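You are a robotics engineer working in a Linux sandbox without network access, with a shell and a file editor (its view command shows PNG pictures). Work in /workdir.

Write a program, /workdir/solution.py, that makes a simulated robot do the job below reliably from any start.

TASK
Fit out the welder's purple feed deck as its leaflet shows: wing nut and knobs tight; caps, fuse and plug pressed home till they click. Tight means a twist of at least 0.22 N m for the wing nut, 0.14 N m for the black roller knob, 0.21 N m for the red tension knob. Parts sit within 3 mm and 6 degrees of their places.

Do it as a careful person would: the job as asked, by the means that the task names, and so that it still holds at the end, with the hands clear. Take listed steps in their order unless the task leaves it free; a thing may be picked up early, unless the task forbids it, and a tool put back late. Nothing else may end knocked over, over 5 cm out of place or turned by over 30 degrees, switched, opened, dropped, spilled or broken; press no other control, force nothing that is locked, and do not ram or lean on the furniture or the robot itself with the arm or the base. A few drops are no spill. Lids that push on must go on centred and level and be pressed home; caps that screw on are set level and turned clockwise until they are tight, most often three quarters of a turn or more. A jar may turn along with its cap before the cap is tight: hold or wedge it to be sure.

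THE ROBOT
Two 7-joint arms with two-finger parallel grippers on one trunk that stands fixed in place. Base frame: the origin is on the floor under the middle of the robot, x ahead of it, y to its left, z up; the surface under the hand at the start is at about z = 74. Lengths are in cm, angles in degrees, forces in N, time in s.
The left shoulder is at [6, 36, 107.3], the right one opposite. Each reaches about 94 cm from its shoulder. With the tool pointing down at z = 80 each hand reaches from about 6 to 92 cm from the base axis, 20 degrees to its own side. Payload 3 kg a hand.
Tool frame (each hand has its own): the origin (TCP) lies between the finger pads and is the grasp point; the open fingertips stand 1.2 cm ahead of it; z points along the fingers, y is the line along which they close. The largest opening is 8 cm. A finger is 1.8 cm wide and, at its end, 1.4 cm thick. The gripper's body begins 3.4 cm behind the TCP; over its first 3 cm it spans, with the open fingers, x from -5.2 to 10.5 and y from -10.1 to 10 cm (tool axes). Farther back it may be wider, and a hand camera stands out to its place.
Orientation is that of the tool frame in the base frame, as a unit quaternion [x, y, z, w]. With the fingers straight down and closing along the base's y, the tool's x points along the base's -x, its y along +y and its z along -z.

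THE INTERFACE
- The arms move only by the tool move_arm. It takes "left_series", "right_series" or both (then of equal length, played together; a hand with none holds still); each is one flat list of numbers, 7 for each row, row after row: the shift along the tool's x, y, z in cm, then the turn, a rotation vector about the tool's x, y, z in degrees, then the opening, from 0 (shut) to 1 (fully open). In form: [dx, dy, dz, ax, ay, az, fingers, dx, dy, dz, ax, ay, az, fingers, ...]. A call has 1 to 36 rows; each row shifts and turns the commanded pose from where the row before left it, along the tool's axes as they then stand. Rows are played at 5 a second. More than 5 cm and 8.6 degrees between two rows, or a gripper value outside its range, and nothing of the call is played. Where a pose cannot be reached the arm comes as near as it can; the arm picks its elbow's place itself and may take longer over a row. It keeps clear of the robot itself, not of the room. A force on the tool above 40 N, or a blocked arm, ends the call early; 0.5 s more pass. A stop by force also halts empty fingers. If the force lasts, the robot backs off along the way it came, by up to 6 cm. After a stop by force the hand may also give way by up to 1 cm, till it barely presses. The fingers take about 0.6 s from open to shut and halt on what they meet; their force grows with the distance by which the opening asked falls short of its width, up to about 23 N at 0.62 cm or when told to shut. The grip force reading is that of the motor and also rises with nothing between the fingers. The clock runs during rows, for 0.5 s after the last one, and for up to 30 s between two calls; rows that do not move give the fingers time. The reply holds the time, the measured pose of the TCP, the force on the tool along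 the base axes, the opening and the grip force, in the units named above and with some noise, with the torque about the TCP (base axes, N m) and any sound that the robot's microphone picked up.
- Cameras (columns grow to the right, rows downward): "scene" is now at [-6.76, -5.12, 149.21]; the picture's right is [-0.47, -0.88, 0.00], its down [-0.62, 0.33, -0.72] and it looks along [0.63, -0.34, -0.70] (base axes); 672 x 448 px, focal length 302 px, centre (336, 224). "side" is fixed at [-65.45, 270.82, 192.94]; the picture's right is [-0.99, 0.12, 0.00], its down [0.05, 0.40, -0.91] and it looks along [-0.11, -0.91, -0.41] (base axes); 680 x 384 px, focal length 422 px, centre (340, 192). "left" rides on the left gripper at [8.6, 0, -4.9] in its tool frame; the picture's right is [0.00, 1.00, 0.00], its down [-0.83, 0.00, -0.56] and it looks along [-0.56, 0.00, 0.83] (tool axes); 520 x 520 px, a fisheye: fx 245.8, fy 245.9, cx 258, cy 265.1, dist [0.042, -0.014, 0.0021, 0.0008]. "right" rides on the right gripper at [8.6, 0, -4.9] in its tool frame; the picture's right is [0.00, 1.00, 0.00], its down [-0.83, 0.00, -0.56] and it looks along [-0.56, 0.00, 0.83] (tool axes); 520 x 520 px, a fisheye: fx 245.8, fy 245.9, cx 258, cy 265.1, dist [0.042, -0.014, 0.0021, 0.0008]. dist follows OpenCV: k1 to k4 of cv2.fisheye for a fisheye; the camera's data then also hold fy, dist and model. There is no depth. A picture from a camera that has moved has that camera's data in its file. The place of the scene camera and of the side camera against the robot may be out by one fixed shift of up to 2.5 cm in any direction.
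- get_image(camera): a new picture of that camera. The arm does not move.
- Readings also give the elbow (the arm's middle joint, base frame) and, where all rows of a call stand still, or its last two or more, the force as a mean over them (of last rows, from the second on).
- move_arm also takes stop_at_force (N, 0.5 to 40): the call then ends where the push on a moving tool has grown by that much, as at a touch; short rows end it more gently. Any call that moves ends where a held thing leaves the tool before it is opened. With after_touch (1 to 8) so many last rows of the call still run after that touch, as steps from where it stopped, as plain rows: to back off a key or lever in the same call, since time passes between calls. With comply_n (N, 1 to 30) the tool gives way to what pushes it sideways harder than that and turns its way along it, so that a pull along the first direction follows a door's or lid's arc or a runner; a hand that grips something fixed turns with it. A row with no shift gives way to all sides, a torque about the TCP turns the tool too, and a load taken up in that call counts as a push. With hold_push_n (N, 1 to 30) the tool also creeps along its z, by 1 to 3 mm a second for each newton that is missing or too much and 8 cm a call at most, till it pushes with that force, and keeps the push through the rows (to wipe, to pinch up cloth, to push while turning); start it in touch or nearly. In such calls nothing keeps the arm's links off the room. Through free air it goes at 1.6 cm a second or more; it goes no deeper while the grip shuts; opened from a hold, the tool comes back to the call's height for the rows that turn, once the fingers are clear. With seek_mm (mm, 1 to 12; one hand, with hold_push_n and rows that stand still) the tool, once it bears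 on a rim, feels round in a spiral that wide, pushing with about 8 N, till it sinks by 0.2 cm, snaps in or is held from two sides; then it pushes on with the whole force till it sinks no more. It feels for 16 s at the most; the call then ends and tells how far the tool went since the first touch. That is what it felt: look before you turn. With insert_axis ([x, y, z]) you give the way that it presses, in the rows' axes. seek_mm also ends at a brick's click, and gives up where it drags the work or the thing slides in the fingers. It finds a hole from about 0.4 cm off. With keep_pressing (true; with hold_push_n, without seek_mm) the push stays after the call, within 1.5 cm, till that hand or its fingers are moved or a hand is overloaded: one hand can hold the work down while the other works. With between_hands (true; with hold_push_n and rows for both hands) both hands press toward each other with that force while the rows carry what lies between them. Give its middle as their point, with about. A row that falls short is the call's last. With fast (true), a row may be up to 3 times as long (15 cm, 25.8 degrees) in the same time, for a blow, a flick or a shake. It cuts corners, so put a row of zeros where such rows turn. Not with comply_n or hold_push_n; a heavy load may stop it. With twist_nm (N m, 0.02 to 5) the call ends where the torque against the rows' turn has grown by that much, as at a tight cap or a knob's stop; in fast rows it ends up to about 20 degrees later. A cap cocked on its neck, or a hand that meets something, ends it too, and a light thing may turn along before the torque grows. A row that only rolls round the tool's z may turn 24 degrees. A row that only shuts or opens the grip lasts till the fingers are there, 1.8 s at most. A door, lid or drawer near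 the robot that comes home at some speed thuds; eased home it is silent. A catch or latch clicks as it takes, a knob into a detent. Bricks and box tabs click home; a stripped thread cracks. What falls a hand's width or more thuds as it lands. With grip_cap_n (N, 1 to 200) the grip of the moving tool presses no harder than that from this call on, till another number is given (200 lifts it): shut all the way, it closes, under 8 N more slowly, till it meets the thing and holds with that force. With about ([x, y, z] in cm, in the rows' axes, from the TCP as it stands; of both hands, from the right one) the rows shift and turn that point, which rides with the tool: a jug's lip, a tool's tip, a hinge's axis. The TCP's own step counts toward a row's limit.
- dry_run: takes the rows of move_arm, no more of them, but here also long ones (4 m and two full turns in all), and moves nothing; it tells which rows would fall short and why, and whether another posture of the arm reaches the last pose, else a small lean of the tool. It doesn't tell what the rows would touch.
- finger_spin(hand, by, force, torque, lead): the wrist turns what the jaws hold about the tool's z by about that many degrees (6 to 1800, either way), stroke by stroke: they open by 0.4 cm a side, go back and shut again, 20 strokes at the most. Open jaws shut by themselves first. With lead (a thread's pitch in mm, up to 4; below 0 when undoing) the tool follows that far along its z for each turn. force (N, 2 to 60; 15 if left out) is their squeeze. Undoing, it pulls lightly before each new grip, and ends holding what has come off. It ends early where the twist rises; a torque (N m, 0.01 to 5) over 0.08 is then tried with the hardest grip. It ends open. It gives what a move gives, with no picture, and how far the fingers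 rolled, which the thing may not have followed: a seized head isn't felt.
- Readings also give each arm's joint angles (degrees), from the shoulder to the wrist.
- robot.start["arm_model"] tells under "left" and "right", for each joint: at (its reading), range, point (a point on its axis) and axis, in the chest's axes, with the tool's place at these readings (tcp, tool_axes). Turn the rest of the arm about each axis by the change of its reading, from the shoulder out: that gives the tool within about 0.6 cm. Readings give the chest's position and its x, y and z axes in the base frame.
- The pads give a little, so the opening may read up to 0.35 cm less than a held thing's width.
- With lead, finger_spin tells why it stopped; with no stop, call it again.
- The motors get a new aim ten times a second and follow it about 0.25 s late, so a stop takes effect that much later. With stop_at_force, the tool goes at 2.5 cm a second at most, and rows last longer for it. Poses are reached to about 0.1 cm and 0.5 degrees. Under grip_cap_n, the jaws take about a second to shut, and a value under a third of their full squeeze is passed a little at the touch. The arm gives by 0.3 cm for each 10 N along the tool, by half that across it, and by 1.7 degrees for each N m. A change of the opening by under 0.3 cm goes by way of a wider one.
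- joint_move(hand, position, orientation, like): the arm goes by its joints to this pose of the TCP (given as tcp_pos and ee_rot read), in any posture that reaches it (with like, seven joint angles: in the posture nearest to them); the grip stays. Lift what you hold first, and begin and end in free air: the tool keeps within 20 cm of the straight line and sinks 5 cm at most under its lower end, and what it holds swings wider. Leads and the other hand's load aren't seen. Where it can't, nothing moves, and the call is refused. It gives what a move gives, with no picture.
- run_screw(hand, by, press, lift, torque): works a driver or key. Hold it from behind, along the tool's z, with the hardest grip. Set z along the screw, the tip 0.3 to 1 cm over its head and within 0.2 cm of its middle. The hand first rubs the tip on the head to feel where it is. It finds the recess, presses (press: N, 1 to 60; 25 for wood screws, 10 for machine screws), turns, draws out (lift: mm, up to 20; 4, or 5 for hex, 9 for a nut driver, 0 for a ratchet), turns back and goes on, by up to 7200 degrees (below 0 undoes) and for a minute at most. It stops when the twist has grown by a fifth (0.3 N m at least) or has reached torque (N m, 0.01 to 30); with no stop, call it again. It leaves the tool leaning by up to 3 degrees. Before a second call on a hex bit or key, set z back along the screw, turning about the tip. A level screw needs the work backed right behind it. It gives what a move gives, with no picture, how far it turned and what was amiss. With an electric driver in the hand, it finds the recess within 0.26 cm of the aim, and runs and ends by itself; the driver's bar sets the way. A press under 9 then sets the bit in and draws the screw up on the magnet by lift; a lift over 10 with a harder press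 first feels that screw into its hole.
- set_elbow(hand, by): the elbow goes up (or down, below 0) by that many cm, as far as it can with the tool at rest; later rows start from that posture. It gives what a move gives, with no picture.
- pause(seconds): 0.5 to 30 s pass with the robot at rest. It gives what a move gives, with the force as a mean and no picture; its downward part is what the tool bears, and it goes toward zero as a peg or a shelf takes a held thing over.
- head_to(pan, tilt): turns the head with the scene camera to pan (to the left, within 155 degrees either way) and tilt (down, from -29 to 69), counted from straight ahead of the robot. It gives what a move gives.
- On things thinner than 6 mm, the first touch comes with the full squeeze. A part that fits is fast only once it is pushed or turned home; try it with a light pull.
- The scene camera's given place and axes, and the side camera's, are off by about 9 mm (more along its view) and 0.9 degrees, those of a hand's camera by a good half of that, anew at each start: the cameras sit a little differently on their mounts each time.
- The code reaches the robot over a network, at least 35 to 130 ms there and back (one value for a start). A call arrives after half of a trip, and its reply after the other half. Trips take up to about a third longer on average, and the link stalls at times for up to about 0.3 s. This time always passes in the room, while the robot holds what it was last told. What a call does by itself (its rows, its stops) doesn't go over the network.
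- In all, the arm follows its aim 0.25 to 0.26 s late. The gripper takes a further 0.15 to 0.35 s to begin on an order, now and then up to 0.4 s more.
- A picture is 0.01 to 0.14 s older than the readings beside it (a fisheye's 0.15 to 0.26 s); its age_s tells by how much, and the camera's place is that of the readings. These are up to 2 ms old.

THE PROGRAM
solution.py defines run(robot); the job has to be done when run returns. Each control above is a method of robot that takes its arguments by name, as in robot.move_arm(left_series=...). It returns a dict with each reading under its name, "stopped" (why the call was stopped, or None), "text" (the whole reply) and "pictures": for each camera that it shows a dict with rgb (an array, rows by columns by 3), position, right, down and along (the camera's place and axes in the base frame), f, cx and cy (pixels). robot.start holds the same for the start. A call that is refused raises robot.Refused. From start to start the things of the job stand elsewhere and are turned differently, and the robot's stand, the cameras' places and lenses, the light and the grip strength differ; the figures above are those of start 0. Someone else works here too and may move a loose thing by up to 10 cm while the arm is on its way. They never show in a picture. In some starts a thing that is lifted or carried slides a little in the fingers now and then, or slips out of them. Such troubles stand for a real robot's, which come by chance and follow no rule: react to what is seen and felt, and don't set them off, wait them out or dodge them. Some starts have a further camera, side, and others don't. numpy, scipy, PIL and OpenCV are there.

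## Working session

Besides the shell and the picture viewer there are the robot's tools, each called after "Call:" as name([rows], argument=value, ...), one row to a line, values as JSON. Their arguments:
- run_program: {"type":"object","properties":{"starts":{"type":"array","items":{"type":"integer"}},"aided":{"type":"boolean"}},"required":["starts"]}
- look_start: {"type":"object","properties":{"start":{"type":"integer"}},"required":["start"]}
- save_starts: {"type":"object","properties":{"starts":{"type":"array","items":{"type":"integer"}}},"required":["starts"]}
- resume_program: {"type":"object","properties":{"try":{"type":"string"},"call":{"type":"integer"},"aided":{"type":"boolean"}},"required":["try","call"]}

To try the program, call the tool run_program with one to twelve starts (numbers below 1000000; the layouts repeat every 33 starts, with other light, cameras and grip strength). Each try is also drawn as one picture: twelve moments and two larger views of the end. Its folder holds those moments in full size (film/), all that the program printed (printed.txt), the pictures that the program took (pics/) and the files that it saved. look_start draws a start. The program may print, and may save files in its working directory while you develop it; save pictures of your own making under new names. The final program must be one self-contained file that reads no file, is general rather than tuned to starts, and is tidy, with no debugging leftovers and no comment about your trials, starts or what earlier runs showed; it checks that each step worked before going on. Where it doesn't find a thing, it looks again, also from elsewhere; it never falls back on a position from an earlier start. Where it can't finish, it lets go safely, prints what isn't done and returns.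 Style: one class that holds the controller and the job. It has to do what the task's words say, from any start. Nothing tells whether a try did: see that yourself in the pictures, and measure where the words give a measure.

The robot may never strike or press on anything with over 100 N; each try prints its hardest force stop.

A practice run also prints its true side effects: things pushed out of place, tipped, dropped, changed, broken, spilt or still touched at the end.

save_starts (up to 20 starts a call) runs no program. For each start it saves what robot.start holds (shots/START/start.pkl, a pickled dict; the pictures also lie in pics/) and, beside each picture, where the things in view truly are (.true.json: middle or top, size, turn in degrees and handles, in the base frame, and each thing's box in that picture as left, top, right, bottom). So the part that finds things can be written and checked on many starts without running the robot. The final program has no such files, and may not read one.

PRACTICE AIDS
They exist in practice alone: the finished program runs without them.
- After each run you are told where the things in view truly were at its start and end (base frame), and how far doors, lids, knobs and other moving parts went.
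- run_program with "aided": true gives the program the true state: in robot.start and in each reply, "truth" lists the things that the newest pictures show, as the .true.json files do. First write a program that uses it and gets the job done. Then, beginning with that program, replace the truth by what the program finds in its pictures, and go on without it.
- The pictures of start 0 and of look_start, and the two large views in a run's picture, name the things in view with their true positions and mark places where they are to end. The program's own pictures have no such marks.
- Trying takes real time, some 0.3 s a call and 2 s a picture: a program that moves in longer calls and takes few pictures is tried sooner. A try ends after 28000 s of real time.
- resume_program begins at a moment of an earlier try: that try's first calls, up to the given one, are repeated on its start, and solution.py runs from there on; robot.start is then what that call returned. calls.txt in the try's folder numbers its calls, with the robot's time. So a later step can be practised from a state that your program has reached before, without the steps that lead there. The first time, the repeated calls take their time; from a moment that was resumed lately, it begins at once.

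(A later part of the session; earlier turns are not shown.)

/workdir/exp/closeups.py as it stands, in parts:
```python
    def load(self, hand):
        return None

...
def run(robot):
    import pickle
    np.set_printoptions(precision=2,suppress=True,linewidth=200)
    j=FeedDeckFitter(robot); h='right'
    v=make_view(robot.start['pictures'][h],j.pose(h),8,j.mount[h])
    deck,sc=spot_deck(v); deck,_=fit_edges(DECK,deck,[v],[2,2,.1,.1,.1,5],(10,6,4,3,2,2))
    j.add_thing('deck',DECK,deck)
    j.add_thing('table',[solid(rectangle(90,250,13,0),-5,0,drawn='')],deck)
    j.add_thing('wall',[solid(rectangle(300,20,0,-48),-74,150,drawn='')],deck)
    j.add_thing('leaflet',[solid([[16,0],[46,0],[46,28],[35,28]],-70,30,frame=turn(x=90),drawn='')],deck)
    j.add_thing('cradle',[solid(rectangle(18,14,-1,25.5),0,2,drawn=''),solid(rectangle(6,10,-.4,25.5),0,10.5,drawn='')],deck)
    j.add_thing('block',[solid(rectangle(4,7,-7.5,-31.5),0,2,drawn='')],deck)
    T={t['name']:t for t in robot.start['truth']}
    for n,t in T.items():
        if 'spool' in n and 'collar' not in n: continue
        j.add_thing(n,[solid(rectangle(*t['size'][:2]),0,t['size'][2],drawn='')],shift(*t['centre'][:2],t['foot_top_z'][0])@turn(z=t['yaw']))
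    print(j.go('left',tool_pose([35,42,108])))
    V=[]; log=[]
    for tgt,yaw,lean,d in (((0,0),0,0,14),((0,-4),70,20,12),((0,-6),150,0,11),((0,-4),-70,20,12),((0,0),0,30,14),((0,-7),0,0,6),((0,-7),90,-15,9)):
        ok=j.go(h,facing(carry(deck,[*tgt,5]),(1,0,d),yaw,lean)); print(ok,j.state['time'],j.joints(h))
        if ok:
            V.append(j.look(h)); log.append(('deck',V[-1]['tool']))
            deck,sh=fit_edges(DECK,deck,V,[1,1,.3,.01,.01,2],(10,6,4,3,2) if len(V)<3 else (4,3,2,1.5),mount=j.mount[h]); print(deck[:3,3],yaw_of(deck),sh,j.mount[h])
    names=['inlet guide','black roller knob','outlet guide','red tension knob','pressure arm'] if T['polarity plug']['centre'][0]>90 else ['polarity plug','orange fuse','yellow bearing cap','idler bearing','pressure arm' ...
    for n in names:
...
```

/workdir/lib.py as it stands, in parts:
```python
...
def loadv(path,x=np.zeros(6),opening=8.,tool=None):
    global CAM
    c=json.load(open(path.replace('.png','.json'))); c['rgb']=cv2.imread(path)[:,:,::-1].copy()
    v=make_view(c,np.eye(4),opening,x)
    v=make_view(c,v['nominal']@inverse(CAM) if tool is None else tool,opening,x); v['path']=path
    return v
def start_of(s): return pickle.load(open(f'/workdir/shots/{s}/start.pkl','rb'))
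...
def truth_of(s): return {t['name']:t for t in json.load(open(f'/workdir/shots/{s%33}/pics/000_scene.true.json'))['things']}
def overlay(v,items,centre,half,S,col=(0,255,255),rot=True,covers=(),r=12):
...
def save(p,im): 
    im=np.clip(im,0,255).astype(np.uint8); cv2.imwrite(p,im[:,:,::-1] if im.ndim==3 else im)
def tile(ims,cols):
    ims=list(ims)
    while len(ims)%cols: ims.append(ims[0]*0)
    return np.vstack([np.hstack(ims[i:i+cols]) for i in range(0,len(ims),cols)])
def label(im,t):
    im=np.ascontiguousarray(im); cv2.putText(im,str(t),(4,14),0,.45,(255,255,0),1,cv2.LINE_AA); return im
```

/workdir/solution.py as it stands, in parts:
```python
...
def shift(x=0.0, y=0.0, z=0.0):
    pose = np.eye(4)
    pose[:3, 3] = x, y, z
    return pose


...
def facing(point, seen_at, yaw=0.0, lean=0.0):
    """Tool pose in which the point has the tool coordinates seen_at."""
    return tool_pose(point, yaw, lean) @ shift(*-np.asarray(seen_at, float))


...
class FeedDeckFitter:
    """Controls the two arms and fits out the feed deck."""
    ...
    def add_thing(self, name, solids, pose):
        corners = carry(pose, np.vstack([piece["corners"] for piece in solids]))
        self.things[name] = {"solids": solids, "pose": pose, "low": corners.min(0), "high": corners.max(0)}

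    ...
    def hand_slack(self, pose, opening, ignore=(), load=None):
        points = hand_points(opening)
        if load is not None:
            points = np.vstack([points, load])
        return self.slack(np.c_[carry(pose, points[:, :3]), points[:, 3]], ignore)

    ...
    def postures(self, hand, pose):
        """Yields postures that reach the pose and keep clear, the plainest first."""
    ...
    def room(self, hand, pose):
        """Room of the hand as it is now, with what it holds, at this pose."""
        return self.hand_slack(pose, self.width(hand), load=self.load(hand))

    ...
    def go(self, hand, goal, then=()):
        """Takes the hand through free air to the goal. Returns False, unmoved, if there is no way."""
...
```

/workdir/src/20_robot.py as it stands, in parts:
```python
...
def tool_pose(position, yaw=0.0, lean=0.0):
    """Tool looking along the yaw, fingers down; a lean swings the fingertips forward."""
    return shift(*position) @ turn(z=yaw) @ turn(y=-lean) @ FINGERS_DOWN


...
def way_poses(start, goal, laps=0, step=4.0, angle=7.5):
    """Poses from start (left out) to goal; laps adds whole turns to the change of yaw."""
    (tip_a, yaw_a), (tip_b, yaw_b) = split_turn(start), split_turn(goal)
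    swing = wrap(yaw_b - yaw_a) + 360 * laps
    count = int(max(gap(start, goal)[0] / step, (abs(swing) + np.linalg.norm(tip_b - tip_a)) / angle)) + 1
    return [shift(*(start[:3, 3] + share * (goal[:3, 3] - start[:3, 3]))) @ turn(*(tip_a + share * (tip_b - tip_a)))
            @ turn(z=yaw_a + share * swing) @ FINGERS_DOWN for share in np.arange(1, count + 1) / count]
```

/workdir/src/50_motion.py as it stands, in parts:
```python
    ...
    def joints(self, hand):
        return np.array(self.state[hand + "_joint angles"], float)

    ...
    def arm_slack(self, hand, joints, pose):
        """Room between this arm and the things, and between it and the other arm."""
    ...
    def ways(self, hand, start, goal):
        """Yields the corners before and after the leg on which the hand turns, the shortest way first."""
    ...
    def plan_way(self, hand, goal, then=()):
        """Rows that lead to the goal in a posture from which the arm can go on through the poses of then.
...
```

Call:
run_program(starts=[0,3], aided=true)

```text
start 0: the program ran to its end; ended at 175 s after 134 calls; force stops 0; side effects: none; picture: runs/009_start0/film.png
truly, at the start (base frame, cm): brake washer middle [58.2, -1.5, 75.5], turned -90.0 degrees; blue wire spool middle [64.3, -5.5, 79.5], turned -90.0 degrees; spool washer middle [58.2, -9.0, 75.5], turned -90.0 degrees; spool collar middle [77.0, -16.7, 74.7], turned -9.0 degrees; drive roller middle [41.4, -62.4, 74.6], turned 101.0 degrees; inlet guide middle [48.0, -25.6, 75.6], turned 41.0 degrees; outlet guide middle [48.2, -55.0, 75.6], turned -150.0 degrees; pressure arm middle [68.2, -55.5, 75.3], turned -91.0 degrees; idler bearing middle [77.5, -47.8, 74.4], turned -38.0 degrees; wing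 nut middle [70.9, -8.1, 75.2], turned 57.0 degrees; black roller knob middle [50.9, -49.0, 74.9], turned -81.0 degrees; yellow bearing cap middle [63.1, -49.9, 74.6], turned -176.0 degrees; green pivot cap middle [74.6, -54.5, 74.6], turned -170.0 degrees; red tension knob middle [52.9, -62.6, 75.3], turned -44.0 degrees; orange fuse middle [77.8, -65.2, 75.3], turned -35.0 degrees; polarity plug middle [91.5, -54.1, 75.8], turned 25.0 degrees
truly, at the end (base frame, cm): brake washer middle [58.2, -1.5, 75.5], turned -90.0 degrees; blue wire spool middle [64.3, -5.5, 79.5], turned -90.0 degrees; spool washer middle [58.2, -9.0, 75.5], turned -90.0 degrees; spool collar middle [77.0, -16.7, 74.7], turned -9.0 degrees; drive roller middle [41.4, -62.4, 74.6], turned 101.0 degrees; inlet guide middle [48.0, -25.6, 75.6], turned 41.0 degrees; outlet guide middle [48.2, -55.0, 75.6], turned -150.0 degrees; pressure arm middle [68.2, -55.5, 75.3], turned -91.0 degrees; idler bearing middle [77.5, -47.8, 74.4], turned -38.0 degrees; black roller knob middle [50.9, -49.0, 74.9], turned -81.0 degrees; yellow bearing cap middle [63.1, -49.9, 74.6], turned -176.0 degrees; green pivot cap middle [74.6, -54.5, 74.6], turned -170.0 degrees; red tension knob middle [52.9, -62.6, 75.3], turned -44.0 degrees; orange fuse middle [77.8, -65.2, 75.3], turned -35.0 degrees; polarity plug middle [91.5, -54.1, 75.8], turned 25.0 degrees; feed deck middle [64.7, -31.0, 80.6], turned -90.0 degrees
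[ 14.8  30.3 -31.9 138.9  47.3  20.9  56.3]
outlet guide 90 (7, 0, 5.9) True 113.3 [  2.8  28.6 -28.5 130.9  30.   26.6   9.9]
outlet guide 90 (2, 0, 5.1) True 115.3 [  8.1  25.1 -28.9 138.7  32.4  22.   11.1]
outlet guide 90 (0.5, 0, 2.6) False 116.0 [  8.   25.2 -28.9 138.6  32.4  22.1  11.1]
outlet guide 180 (7, 0, 5.9) True 119.5 [ -4.9  23.6 -11.4 135.   11.   22.1 -55.2]
outlet guide 180 (2, 0, 5.1) True 121.5 [ -9.3  21.8 -10.9 140.9  12.1  17.8 -60.6]
outlet guide 180 (0.5, 0, 2.6) True 124.0 [-19.   24.5  -3.5 142.2   6.3  13.2 -93.3]
outlet guide 270 (7, 0, 5.9) True 128.2 [ -21.6   13.3    2.6  153.7   -4.7   12.8 -134.4]
outlet guide 270 (2, 0, 5.1) True 130.2 [ -25.6   18.4    2.4  146.5   -4.4   15.  -138.8]
outlet guide 270 (0.5, 0, 2.6) False 131.0 [ -25.5   18.4    2.3  146.6   -4.5   14.9 -138.8]
red tension knob 0 (7, 0, 5.2) False 131.0 [ -25.5   18.4    2.3  146.6   -4.5   14.9 -138.8]
red tension knob 0 (2, 0, 4.4) False 131.0 [ -25.5   18.4    2.3  146.6   -4.5   14.9 -138.8]
red tension knob 0 (0.5, 0, 2.6) False 131.0 [ -25.5   18.4    2.3  146.6   -4.5   14.9 -138.8]
red tension knob 120 (7, 0, 5.2) True 133.8 [ -17.8   26.    -3.9  131.2    4.5   22.9 -101.3]
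red tension knob 120 (2, 0, 4.4) False 134.6 [ -17.8   26.    -3.9  131.3    4.5   22.9 -101.4]
red tension knob 120 (0.5, 0, 2.6) False 134.6 [ -17.8   26.    -3.9  131.3    4.5   22.9 -101.4]
pressure arm 0 (7, 0, 5.300000000000001) True 145.7 [-29.   44.2   6.5  96.2  -7.5  39.9  72.3]
pressure arm 0 (2, 0, 4.5) True 147.8 [-25.   42.6   6.3 100.6  -7.6  37.   76.7]
pressure arm 0 (0.5, 0, 2.6) True 150.4 [-30.   45.5  13.  100.3 -16.5  35.8  48.7]
pressure arm 90 (7, 0, 5.300000000000001) True 154.6 [-33.4  54.   22.6  82.2 -24.8  48.6  -1.8]
pressure arm 90 (2, 0, 4.5) True 156.6 [-37.9  47.7  23.4  96.1 -26.7  41.5  -0.1]
pressure arm 90 (0.5, 0, 2.6) False 157.3 [-37.9  47.8  23.4  96.  -26.7  41.6  -0.2]
pressure arm 180 (7, 0, 5.300000000000001) True 164.3 [-11.6  38.5   0.4 106.8  -1.3  34.5 -99. ]
pressure arm 180 (2, 0, 4.5) True 166.4 [ -14.8   41.1   -0.8  103.8    0.2   34.9 -104.4]
pressure arm 180 (0.5, 0, 2.6) False 167.2 [ -14.8   41.1   -0.9  103.8    0.1   34.9 -104.3]
pressure arm 270 (7, 0, 5.300000000000001) True 171.8 [ -34.5   33.1   14.3  118.8  -16.9   29.6 -186.7]
pressure arm 270 (2, 0, 4.5) True 173.8 [ -31.9   40.2   14.2  107.2  -17.3   34.3 -185.6]
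pressure arm 270 (0.5, 0, 2.6) False 174.6 [ -31.9   40.2   14.2  107.3  -17.3   34.2 -185.6]

start 3: the program ran to its end; ended at 148 s after 97 calls; force stops 0; side effects: none; picture: runs/009_start3/film.png
truly, at the start (base frame, cm): brake washer middle [63.2, 8.5, 75.5], turned -90.0 degrees; blue wire spool middle [69.3, 4.5, 79.5], turned -90.0 degrees; spool washer middle [63.0, 2.4, 75.5], turned -89.0 degrees; spool collar middle [81.0, 5.7, 74.7], turned -126.0 degrees; drive roller middle [78.5, -48.6, 74.6], turned 37.0 degrees; inlet guide middle [53.4, -9.9, 75.6], turned 156.0 degrees; outlet guide middle [89.9, -50.0, 75.6], turned -49.0 degrees; pressure arm middle [66.9, -43.1, 75.3], turned -171.0 degrees; idler bearing middle [49.8, -30.5, 74.4], turned 52.0 degrees; wing nut middle [77.8, 0.7, 75.2], turned -6.0 degrees; black roller knob middle [82.3, -23.2, 74.9], turned -47.0 degrees; yellow bearing cap middle [50.0, -39.4, 74.6], turned 97.0 degrees; green pivot cap middle [81.1, -37.5, 74.6], turned 11.0 degrees; red tension knob middle [78.1, -55.2, 75.3], turned 147.0 degrees; orange fuse middle [57.9, -38.2, 75.3], turned 140.0 degrees; polarity plug middle [49.7, -49.9, 75.8], turned -170.0 degrees
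truly, at the end (base frame, cm): brake washer middle [63.2, 8.5, 75.5], turned -90.0 degrees; blue wire spool middle [69.3, 4.5, 79.5], turned -90.0 degrees; spool washer middle [63.0, 2.4, 75.5], turned -89.0 degrees; drive roller middle [78.5, -48.6, 74.6], turned 37.0 degrees; inlet guide middle [53.4, -9.9, 75.6], turned 156.0 degrees; outlet guide middle [89.9, -50.0, 75.6], turned -49.0 degrees; pressure arm middle [66.9, -43.1, 75.3], turned -171.0 degrees; idler bearing middle [49.8, -30.5, 74.4], turned 52.0 degrees; black roller knob middle [82.3, -23.2, 74.9], turned -47.0 degrees; yellow bearing cap middle [50.0, -39.4, 74.6], turned 97.0 degrees; green pivot cap middle [81.1, -37.5, 74.6], turned 11.0 degrees; red tension knob middle [78.1, -55.2, 75.3], turned 147.0 degrees; orange fuse middle [57.9, -38.2, 75.3], turned 140.0 degrees; polarity plug middle [49.7, -49.9, 75.8], turned -170.0 degrees; feed deck middle [69.7, -21.0, 80.6], turned -90.0 degrees; feeder leaflet middle [97.3, -23.4, 87.3], turned -91.0 degrees
 95.6 [ 22.1  23.2 -10.4 145.6  19.6  12.2 -93.7]
idler bearing 120 (7, 0, 3.4000000000000004) True 100.9 [  16.3   15.8   -3.8  158.4   10.7    6.1 -170.2]
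idler bearing 120 (2, 0, 2.6) True 103.0 [  13.7   21.    -4.   149.6    9.     9.7 -171. ]
idler bearing 120 (0.5, 0, 2.6) True 105.6 [   1.8   22.2    3.7  147.1   -6.4   10.8 -195.7]
pressure arm 0 (7, 0, 5.300000000000001) True 109.3 [ -13.2   27.9    4.1  127.1   -3.9   25.1 -195.2]
pressure arm 0 (2, 0, 4.5) True 111.3 [ -10.1   34.5    2.7  116.4   -2.6   29.2 -194.6]
pressure arm 0 (0.5, 0, 2.6) False 112.1 [ -10.1   34.4    2.7  116.4   -2.6   29.1 -194.6]
pressure arm 90 (7, 0, 5.300000000000001) True 127.9 [-13.5  38.3   0.6 107.   -0.9  34.9  68.9]
pressure arm 90 (2, 0, 4.5) True 129.9 [ -9.1  37.2   0.6 110.7  -1.1  32.2  73.4]
pressure arm 90 (0.5, 0, 2.6) False 130.7 [ -9.2  37.2   0.6 110.7  -1.   32.3  73.3]
pressure arm 180 (7, 0, 5.300000000000001) True 135.2 [-18.6  46.   15.1  94.6 -16.4  41.7  -4.4]
pressure arm 180 (2, 0, 4.5) True 137.2 [-20.8  40.2  14.8 107.  -16.8  35.   -4.4]
pressure arm 180 (0.5, 0, 2.6) True 139.9 [-27.5  42.1  20.8 109.5 -26.7  33.2 -32.5]
pressure arm 270 (7, 0, 5.300000000000001) False 140.7 [-27.5  42.1  20.8 109.5 -26.6  33.2 -32.5]
pressure arm 270 (2, 0, 4.5) True 146.7 [  -4.9   36.2    0.1  113.    -0.7   30.9 -103. ]
pressure arm 270 (0.5, 0, 2.6) False 147.5 [  -4.9   36.2    0.1  113.    -0.7   30.9 -103. ]
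wing nut 0 (7, 0, 5.0) False 147.5 [  -4.9   36.2    0.1  113.    -0.7   30.9 -103. ]
wing nut 0 (2, 0, 4.2) False 147.5 [  -4.9   36.2    0.1  113.    -0.7   30.9 -103. ]
wing nut 0 (0.5, 0, 2.6) False 147.5 [  -4.9   36.2    0.1  113.    -0.7   30.9 -103. ]
wing nut 90 (7, 0, 5.0) False 147.5 [  -4.9   36.2    0.1  113.    -0.7   30.9 -103. ]
wing nut 90 (2, 0, 4.2) False 147.5 [  -4.9   36.2    0.1  113.    -0.7   30.9 -103. ]
wing nut 90 (0.5, 0, 2.6) False 147.5 [  -4.9   36.2    0.1  113.    -0.7   30.9 -103. ]
wing nut 180 (7, 0, 5.0) False 147.5 [  -4.9   36.2    0.1  113.    -0.7   30.9 -103. ]
wing nut 180 (2, 0, 4.2) False 147.5 [  -4.9   36.2    0.1  113.    -0.7   30.9 -103. ]
wing nut 180 (0.5, 0, 2.6) False 147.5 [  -4.9   36.2    0.1  113.    -0.7   30.9 -103. ]
wing nut 270 (7, 0, 5.0) False 147.5 [  -4.9   36.2    0.1  113.    -0.7   30.9 -103. ]
wing nut 270 (2, 0, 4.2) False 147.5 [  -4.9   36.2    0.1  113.    -0.7   30.9 -103. ]
wing nut 270 (0.5, 0, 2.6) False 147.5 [  -4.9   36.2    0.1  113.    -0.7   30.9 -103. ]
```

```bash
cd /workdir && head -16 runs/009_start0/printed.txt; head -16 runs/009_start3/printed.txt | grep -v True; cat > t7.py <<'EOF'
from lib import *
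def run_views(run):
    L=pickle.load(open(f'runs/{run}/log.pkl','rb')); fs=sorted(glob.glob(f'runs/{run}/pics/*_right.png'))[1:]
    out={}
    for (n,tool),f in zip(L['log'],fs): out.setdefault(n,[]).append(loadv(f,L['mount'],8.,tool))
    return out,L
if __name__=='__main__':
    run=sys.argv[1]; V,L=run_views(run); ims=[]
    for n in sys.argv[2:]:
        t=L['truth'][n]
        for v in V[n]:
            d=np.linalg.norm(v['camera'][:3,3]-t['centre']); half=max(t['size'])*.68*246/d
            im=overlay(v,[],t['centre'],half,150/half); ims.append(label(cv2.resize(im,(300,300)),n[:6]+v['path'][-13:-10]))
    save('v/a.png',tile(ims,5))
EOF
python3 t7.py 009_start0 "inlet guide" "outlet guide"
```

```text
True
True 6.1 [ -2.7  18.5   7.3 116.   -3.2  45.7   6.4]
[ 64.43 -31.26  73.91] -0.006004530841843553 0.8747072599531616 [-0.07 -0.09  0.14 -0.04  0.32  0.19]
True 10.3 [-29.7  18.2  24.6 125.1  20.9  35.4 -93.2]
[ 64.69 -30.96  73.94] -0.188516212595292 0.868270332187858 [ 0.2   0.14  0.24 -0.03  0.36  0.34]
True 14.9 [ -26.3   20.6   26.2  121.   -13.6   41.  -141.2]
[ 64.71 -30.99  74.04] -0.002880497950781851 0.8505657432696059 [ 0.1   0.23  0.15 -0.03  0.57  0.26]
True 23.3 [ 19.8  17.5 -12.8 123.6 -25.7  38.   98.3]
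[ 64.71 -30.99  74.  ] 0.16897605259619541 0.8390461997019374 [ 0.05  0.17  0.16 -0.12  0.75  0.15]
True 27.8 [ 16.1   9.1 -19.5 144.1 -55.6  -4.9  54.6]
[ 64.71 -30.99  74.01] 0.1551778443605135 0.845226843100189 [ 0.06  0.17  0.16 -0.14  0.7   0.16]
True 32.4 [  0.2  26.7  -2.2 117.1   1.2  36.3  -2.4]
[ 64.71 -30.99  74.02] 0.05459406022015134 0.8497179693795326 [ 0.12  0.18  0.16 -0.12  0.53  0.17]
True 37.2 [ -1.4  23.6   5.7 117.5 -25.9  43.3 -66.3]
[ 64.71 -30.99  74.01] 0.058061561819727284 0.8468405391213023 [ 0.11  0.18  0.17 -0.09  0.54  0.18]
inlet guide 0 (7, 0, 5.9) True 41.4 [  8.1  22.2   8.  137.3  -9.   21.  -16.8]
[ 69.24 -20.59  73.74] 0.3789783915269752 0.9028248587570622 [-0.06  0.1  -0.28  0.36  0.33  0.17]
[ 69.62 -20.94  73.64] 0.08620659850947811 0.8722566122678672 [-0.42  0.34 -0.01  0.31  0.29  0.42]
[ 69.68 -21.02  73.95] 0.16147372819857195 0.866949479367528 [-0.52  0.56 -0.24  0.29  0.35  0.35]
[ 69.68 -21.02  73.94] 0.2176928636682629 0.839090640684972 [-0.52  0.56 -0.21  0.33  0.36  0.31]
[ 69.69 -21.02  73.99] -0.018204467148175595 0.8364190297632997 [-0.48  0.6  -0.25  0.34  0.2   0.5 ]
[ 69.69 -21.02  73.98] 0.04765400595786702 0.8405448717948718 [-0.48  0.58 -0.23  0.3   0.22  0.44]
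[ 69.69 -21.02  73.97] 0.05185713841534919 0.8415579837856891 [-0.48  0.57 -0.22  0.3   0.21  0.42]
polarity plug 0 (7, 0, 6.2) False 38.1 [ -7.8  35.7  24.  100.4 -35.3  55.6 -54.3]
```

View /workdir/v/a.png

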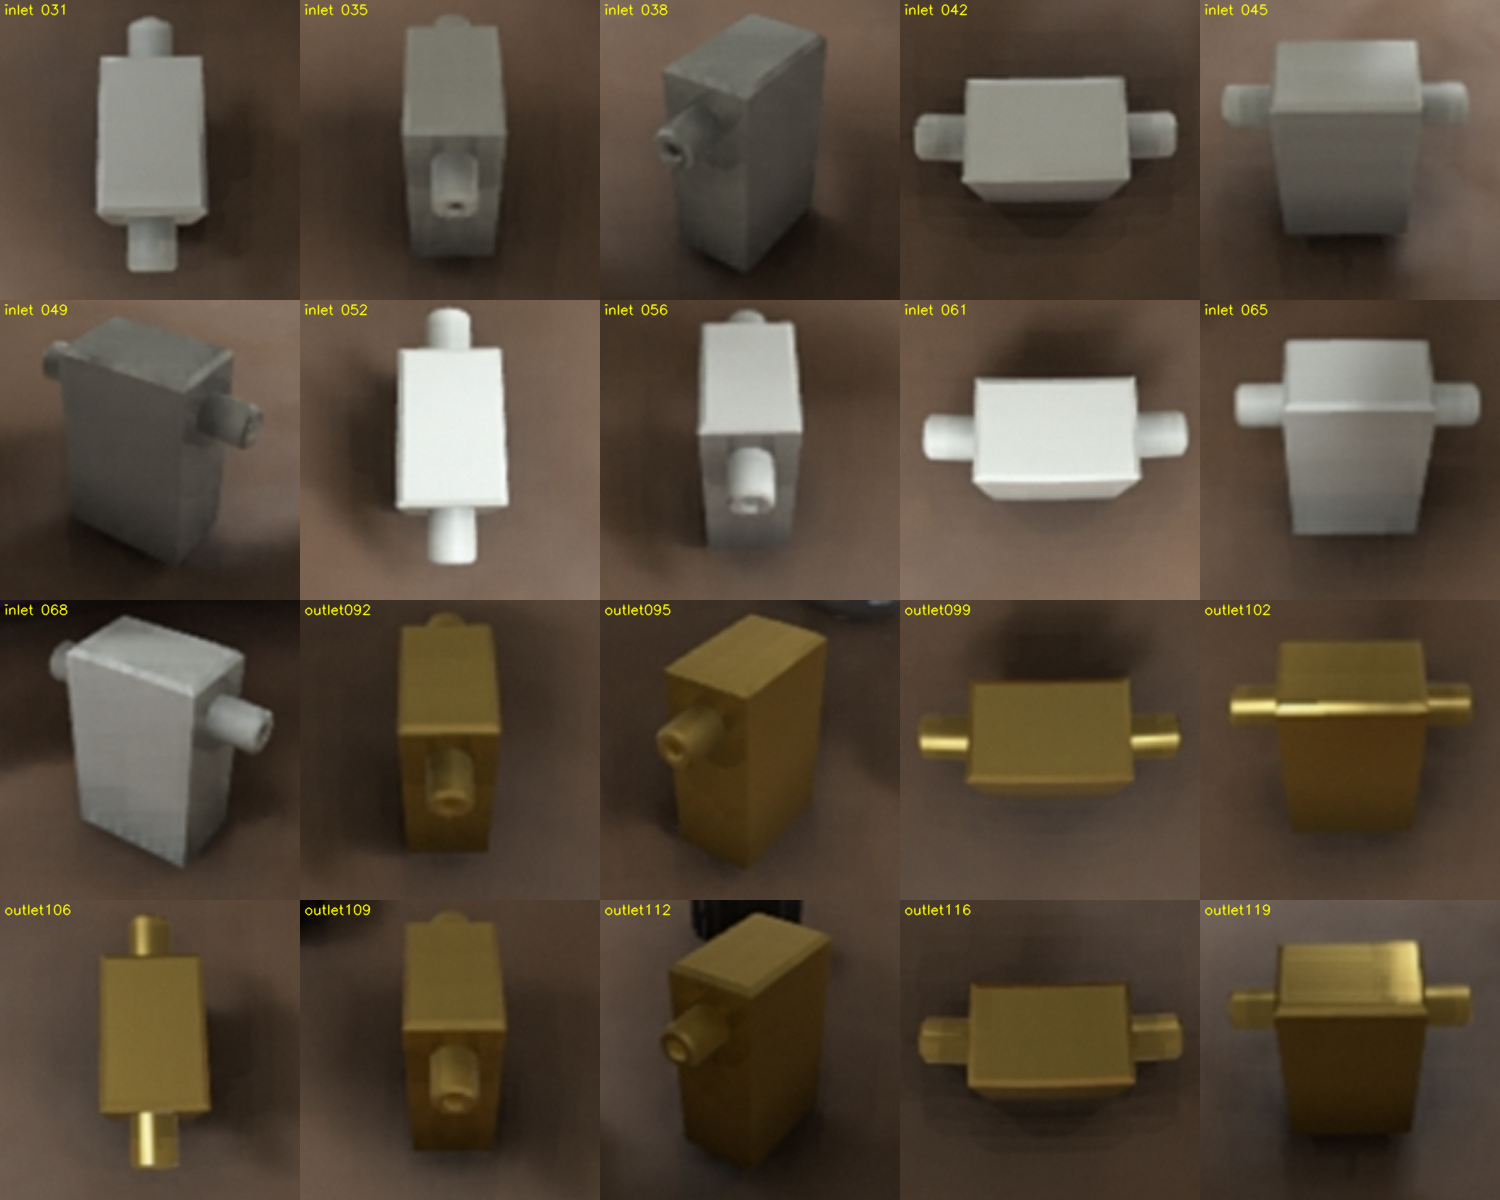

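```bash
cd /workdir && python3 t7.py 009_start0 "black roller knob" "red tension knob" "pressure arm"; cp v/a.png v/b.png; python3 t7.py 009_start3 "polarity plug" "orange fuse" "yellow bearing cap" "idler bearing"; python3 -c "
import cv2
for f in 'ab':
    im=cv2.imread(f'v/{f}.png'); print(im.shape); cv2.imwrite(f'v/{f}.png',cv2.resize(im,None,fx=.8,fy=.8,interpolation=cv2.INTER_AREA))"
```

```text
(900, 1500, 3)
(900, 1500, 3)Traceback (most recent call last):
  File "/workdir/t7.py", line 11, in <module>
    for v in V[n]:
             ~^^^
KeyError: 'orange fuse'
```

View /workdir/v/b.png

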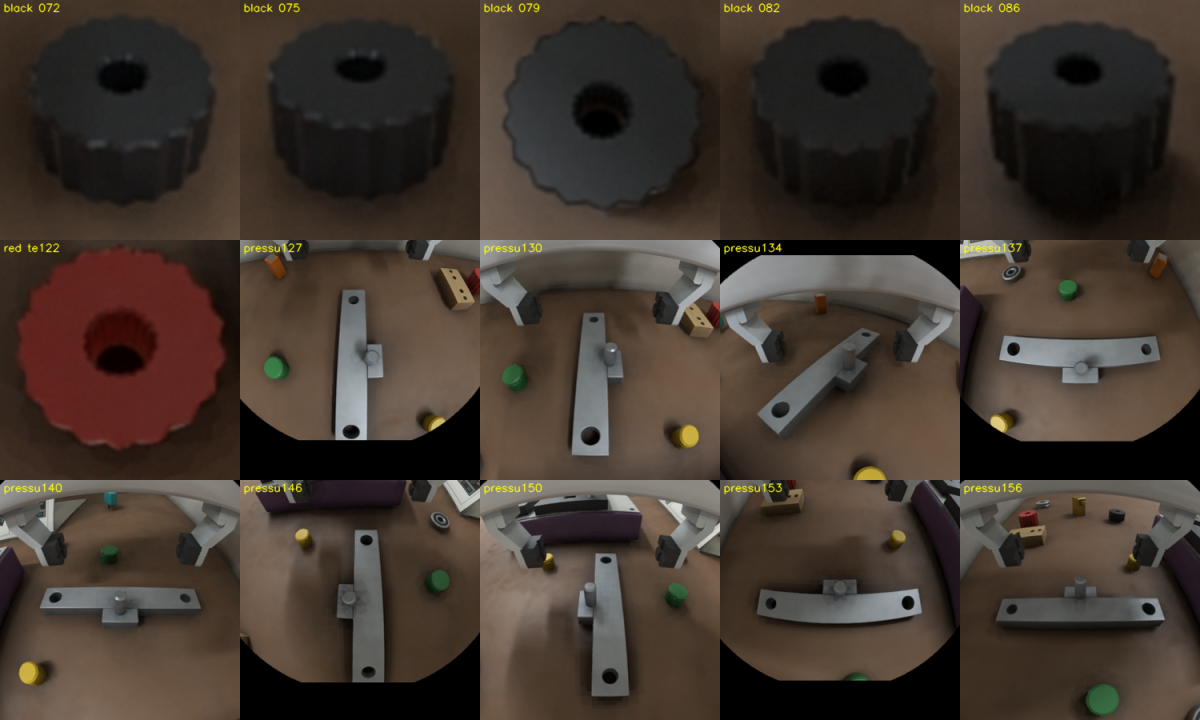

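View /workdir/v/a.png

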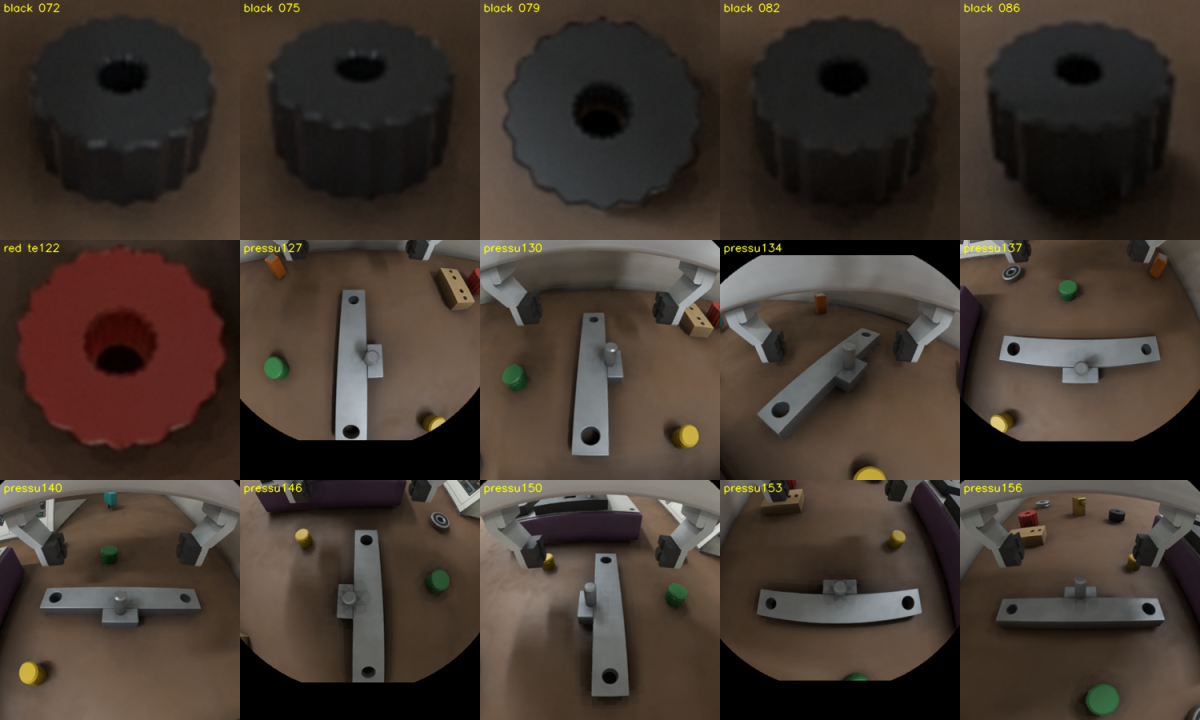

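```bash
cd /workdir && grep -E "plug|fuse|yellow" runs/009_start3/printed.txt | cut -c1-110;  python3 t7.py 009_start3 "polarity plug" "yellow bearing cap" "idler bearing"
```

```text
polarity plug 0 (7, 0, 6.2) False 38.1 [ -7.8  35.7  24.  100.4 -35.3  55.6 -54.3]
polarity plug 0 (2, 0, 5.4) False 38.1 [ -7.8  35.7  24.  100.4 -35.3  55.6 -54.3]
polarity plug 0 (0.5, 0, 2.6) False 38.1 [ -7.8  35.7  24.  100.4 -35.3  55.6 -54.3]
polarity plug 90 (7, 0, 6.2) False 38.1 [ -7.8  35.7  24.  100.4 -35.3  55.6 -54.3]
polarity plug 90 (2, 0, 5.4) True 44.3 [-17.7  19.9  -1.7 142.6   1.7  17.5  59.2]
polarity plug 90 (0.5, 0, 2.6) False 45.1 [-17.7  20.   -1.7 142.5   1.7  17.6  59.2]
polarity plug 180 (7, 0, 6.2) False 45.1 [-17.7  20.   -1.7 142.5   1.7  17.6  59.2]
polarity plug 180 (2, 0, 5.4) False 45.1 [-17.7  20.   -1.7 142.5   1.7  17.6  59.2]
polarity plug 180 (0.5, 0, 2.6) False 45.1 [-17.7  20.   -1.7 142.5   1.7  17.6  59.2]
polarity plug 270 (7, 0, 6.2) True 55.4 [   3.6   15.2  -10.9  149.7   11.    15.7 -117.3]
polarity plug 270 (2, 0, 5.4) False 56.2 [   3.7   15.2  -10.9  149.7   11.    15.7 -117.2]
polarity plug 270 (0.5, 0, 2.6) True 58.1 [ -14.1   23.5   -2.5  143.9    3.9   12.8 -154.9]
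orange fuse 0 (7, 0, 5.300000000000001) False 58.9 [ -14.    23.4   -2.5  143.9    3.9   12.8 -154.8]
orange fuse 0 (2, 0, 4.5) False 58.9 [ -14.    23.4   -2.5  143.9    3.9   12.8 -154.8]
orange fuse 0 (0.5, 0, 2.6) False 58.9 [ -14.    23.4   -2.5  143.9    3.9   12.8 -154.8]
orange fuse 90 (7, 0, 5.300000000000001) False 58.9 [ -14.    23.4   -2.5  143.9    3.9   12.8 -154.8]
orange fuse 90 (2, 0, 4.5) False 58.9 [ -14.    23.4   -2.5  143.9    3.9   12.8 -154.8]
orange fuse 90 (0.5, 0, 2.6) False 58.9 [ -14.    23.4   -2.5  143.9    3.9   12.8 -154.8]
orange fuse 180 (7, 0, 5.300000000000001) False 58.9 [ -14.    23.4   -2.5  143.9    3.9   12.8 -154.8]
orange fuse 180 (2, 0, 4.5) False 58.9 [ -14.    23.4   -2.5  143.9    3.9   12.8 -154.8]
orange fuse 180 (0.5, 0, 2.6) False 58.9 [ -14.    23.4   -2.5  143.9    3.9   12.8 -154.8]
orange fuse 270 (7, 0, 5.300000000000001) False 58.9 [ -14.    23.4   -2.5  143.9    3.9   12.8 -154.8]
orange fuse 270 (2, 0, 4.5) False 58.9 [ -14.    23.4   -2.5  143.9    3.9   12.8 -154.8]
orange fuse 270 (0.5, 0, 2.6) False 58.9 [ -14.    23.4   -2.5  143.9    3.9   12.8 -154.8]
yellow bearing cap 0 (7, 0, 3.9000000000000004) True 61.2 [  15.3   19.6   -8.   148.2   12.2   12.5 -101.1]
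yellow bearing cap 0 (2, 0, 3.1) True 63.3 [   9.6   21.5   -8.4  147.    15.    12.  -109.9]
yellow bearing cap 0 (0.5, 0, 2.6) True 65.9 [  -1.7   22.1   -1.6  147.2    3.2   10.6 -138.3]
yellow bearing cap 120 (7, 0, 3.9000000000000004) True 78.6 [ 46.7  26.2 -45.7 150.5  61.2  21.4  87.3]
yellow bearing cap 120 (2, 0, 3.1) False 79.3 [ 46.8  26.2 -45.8 150.5  61.2  21.4  87.4]
yellow bearing cap 120 (0.5, 0, 2.6) True 81.2 [ 41.5  30.5 -37.2 142.   54.6  22.   63.6]
```

View /workdir/v/a.png

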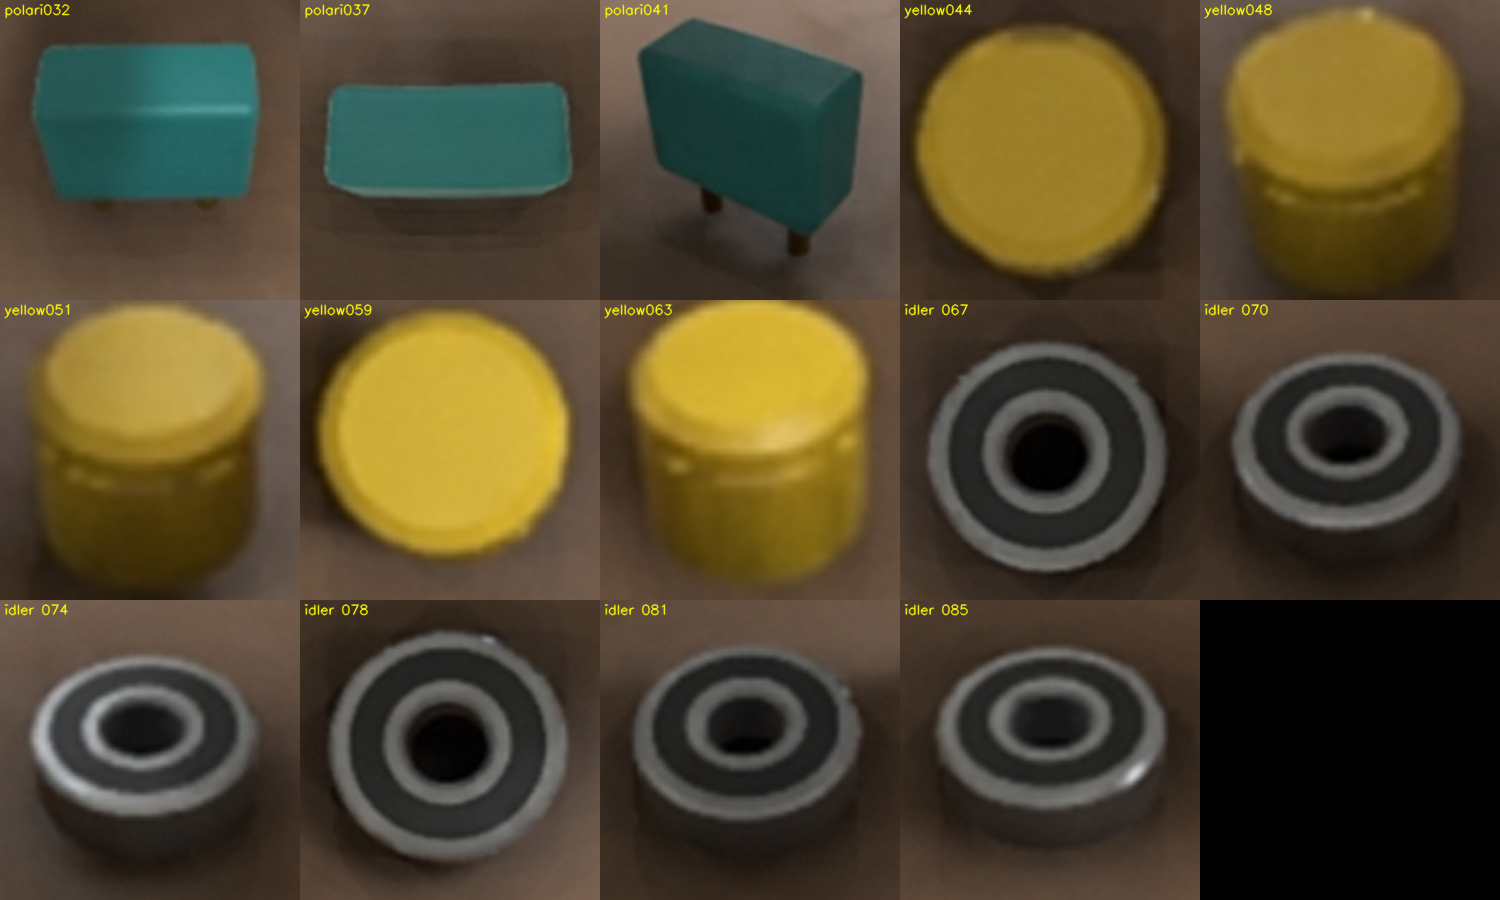

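```bash
cd /workdir && cat > t8.py <<'EOF'
from lib import *
import solution as S, types
st=start_of(3); j=S.FeedDeckFitter(types.SimpleNamespace(start=st))
deck=shift(69.7,-21,74); T=truth_of(3)
src=open('exp/closeups.py').read(); a=src.index("    j.add_thing('deck'"); b=src.index("    print(j.go('left'")
import textwrap; exec(textwrap.dedent(src[a:b]).replace("T={t['name']:t for t in robot.start['truth']}",""))
t=T['orange fuse']; print(t)
for dy in (0,90,180,270):
    g=facing([57.9,-38.2,74],(7,0,5.3),140+dy); print(g[:3,3],j.room('right',g),[q for q in j.postures('right',g)][:1],{n:round(j.hand_slack(g,8,ignore=[m for m in j.things if m!=n]),2) for n in j.things if j.hand_slack(g,8,ignore=[m for m in j.things if m!=n])<2})
EOF
python3 t8.py
```

```text
{'name': 'orange fuse', 'centre': [57.9, -38.2, 75.3], 'size': [1.6, 1.2, 2.7], 'yaw': 140.0, 'tilt': 0, 'foot_top_z': [74.0, 76.7], 'box': [398, 227, 404, 235]}
[ 52.538 -33.7    79.3  ] 2.7671264978108763 [array([   2.845,   19.881,   -0.018,  142.856,    0.006,   17.267, -137.167])] {}
[ 53.4   -43.562  79.3  ] 2.7499999999999947 [array([ 39.101,  30.38 , -41.908, 136.89 ,  47.007,  27.499,  87.79 ])] {}
[ 63.262 -42.7    79.3  ] 1.4191180702877986 [array([ -6.677,  31.373,  -0.014, 120.542,   0.005,  28.09 ,  33.318])] {'pressure arm': np.float64(1.42)}
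[ 62.4   -32.838  79.3  ] -0.03384704875514473 [array([  3.218,  30.065,  -0.014, 123.063,   0.005,  26.877, -46.787])] {'deck': np.float64(-0.03)}
```

```bash
cd /workdir && cat >> t8.py <<'EOF'
L=pickle.load(open('runs/009_start3/log.pkl','rb')); print(L['truth']['orange fuse'])
p=[t for n,t in L['log'] if n=='polarity plug'][-1]; j.aim['right']=p
j.state=dict(st); j.state['right_joint angles']=[-14.,23.4,-2.5,143.9,3.9,12.8,-154.8]
j.state['left_joint angles']=list(next(j.postures('left',tool_pose([35,42,108])))); j.state['left_tcp_pos']=[35,42,108]
g=facing([57.9,-38.2,74],(7,0,5.3),140); t=time.time(); print(j.plan_way('right',g) is not None,time.time()-t, j.room('right',p), j.arm_slack('right',j.joints('right'),p))
EOF
python3 t8.py | tail -2
```

```text
{'name': 'orange fuse', 'centre': [57.9, -38.2, 75.3], 'size': [1.6, 1.2, 2.7], 'yaw': 140.0, 'tilt': 0, 'foot_top_z': [74.0, 76.7]}
False 0.02147960662841797 0.5981236683367314 3.0
```

```bash
cd /workdir && cat >> t8.py <<'EOF'
print(list(j.postures('right',g)), j.room('right',g))
for b,a in j.ways('right',p,g): print([x[:3,3] for x in b+a])
print([round(j.room('right',x),2) for x in way_poses(p,shift(z=6)@p,step=.5)])
EOF
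python3 t8.py | tail -11
```

```text
False 0.02356886863708496 0.5981236683367314 3.0
[array([   2.845,   19.881,   -0.018,  142.856,    0.006,   17.267, -137.167]), array([  53.305,   29.49 ,  -43.389,  139.322,   48.769,   26.703, -171.676]), array([  72.494,   45.934,  -61.768,  136.66 ,   70.019,   42.346, -183.631]), array([  81.65 ,   63.883,  -71.532,  135.641,   82.999,   59.073, -187.69 ])] 2.7671264978108763
[array([ 49.28, -49.52,  76.66]), array([ 52.538, -33.7  ,  79.3  ])]
[array([ 49.28, -49.52,  76.66]), array([ 49.28, -49.52,  83.  ]), array([ 52.538, -33.7  ,  83.   ]), array([ 52.538, -33.7  ,  79.3  ])]
[array([ 49.28, -49.52,  76.66]), array([ 49.28, -49.52,  87.  ]), array([ 52.538, -33.7  ,  87.   ]), array([ 52.538, -33.7  ,  79.3  ])]
[array([ 49.28, -49.52,  76.66]), array([ 49.28, -49.52,  92.  ]), array([ 52.538, -33.7  ,  92.   ]), array([ 52.538, -33.7  ,  79.3  ])]
[array([ 49.28, -49.52,  76.66]), array([ 49.28, -49.52,  98.  ]), array([ 52.538, -33.7  ,  98.   ]), array([ 52.538, -33.7  ,  79.3  ])]
[array([ 49.28, -49.52,  76.66]), array([ 49.28, -49.52,  76.66]), array([ 50., -25., 100.]), array([ 50., -25., 100.]), array([ 52.538, -33.7  ,  79.3  ]), array([ 52.538, -33.7  ,  79.3  ])]
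[array([ 49.28, -49.52,  76.66]), array([ 49.28, -49.52,  87.  ]), array([ 50., -25., 100.]), array([ 50., -25., 100.]), array([ 52.538, -33.7  ,  87.   ]), array([ 52.538, -33.7  ,  79.3  ])]
[array([ 49.28, -49.52,  76.66]), array([ 49.28, -49.52,  94.  ]), array([ 50., -25., 100.]), array([ 50., -25., 100.]), array([ 52.538, -33.7  ,  94.   ]), array([ 52.538, -33.7  ,  79.3  ])]
[np.float64(0.6), np.float64(0.6), np.float64(0.6), np.float64(0.6), np.float64(0.6), np.float64(0.6), np.float64(0.6), np.float64(0.6), np.float64(0.6), np.float64(0.6), np.float64(0.6), np.float64(0.6), np.float64(0.6)]
```

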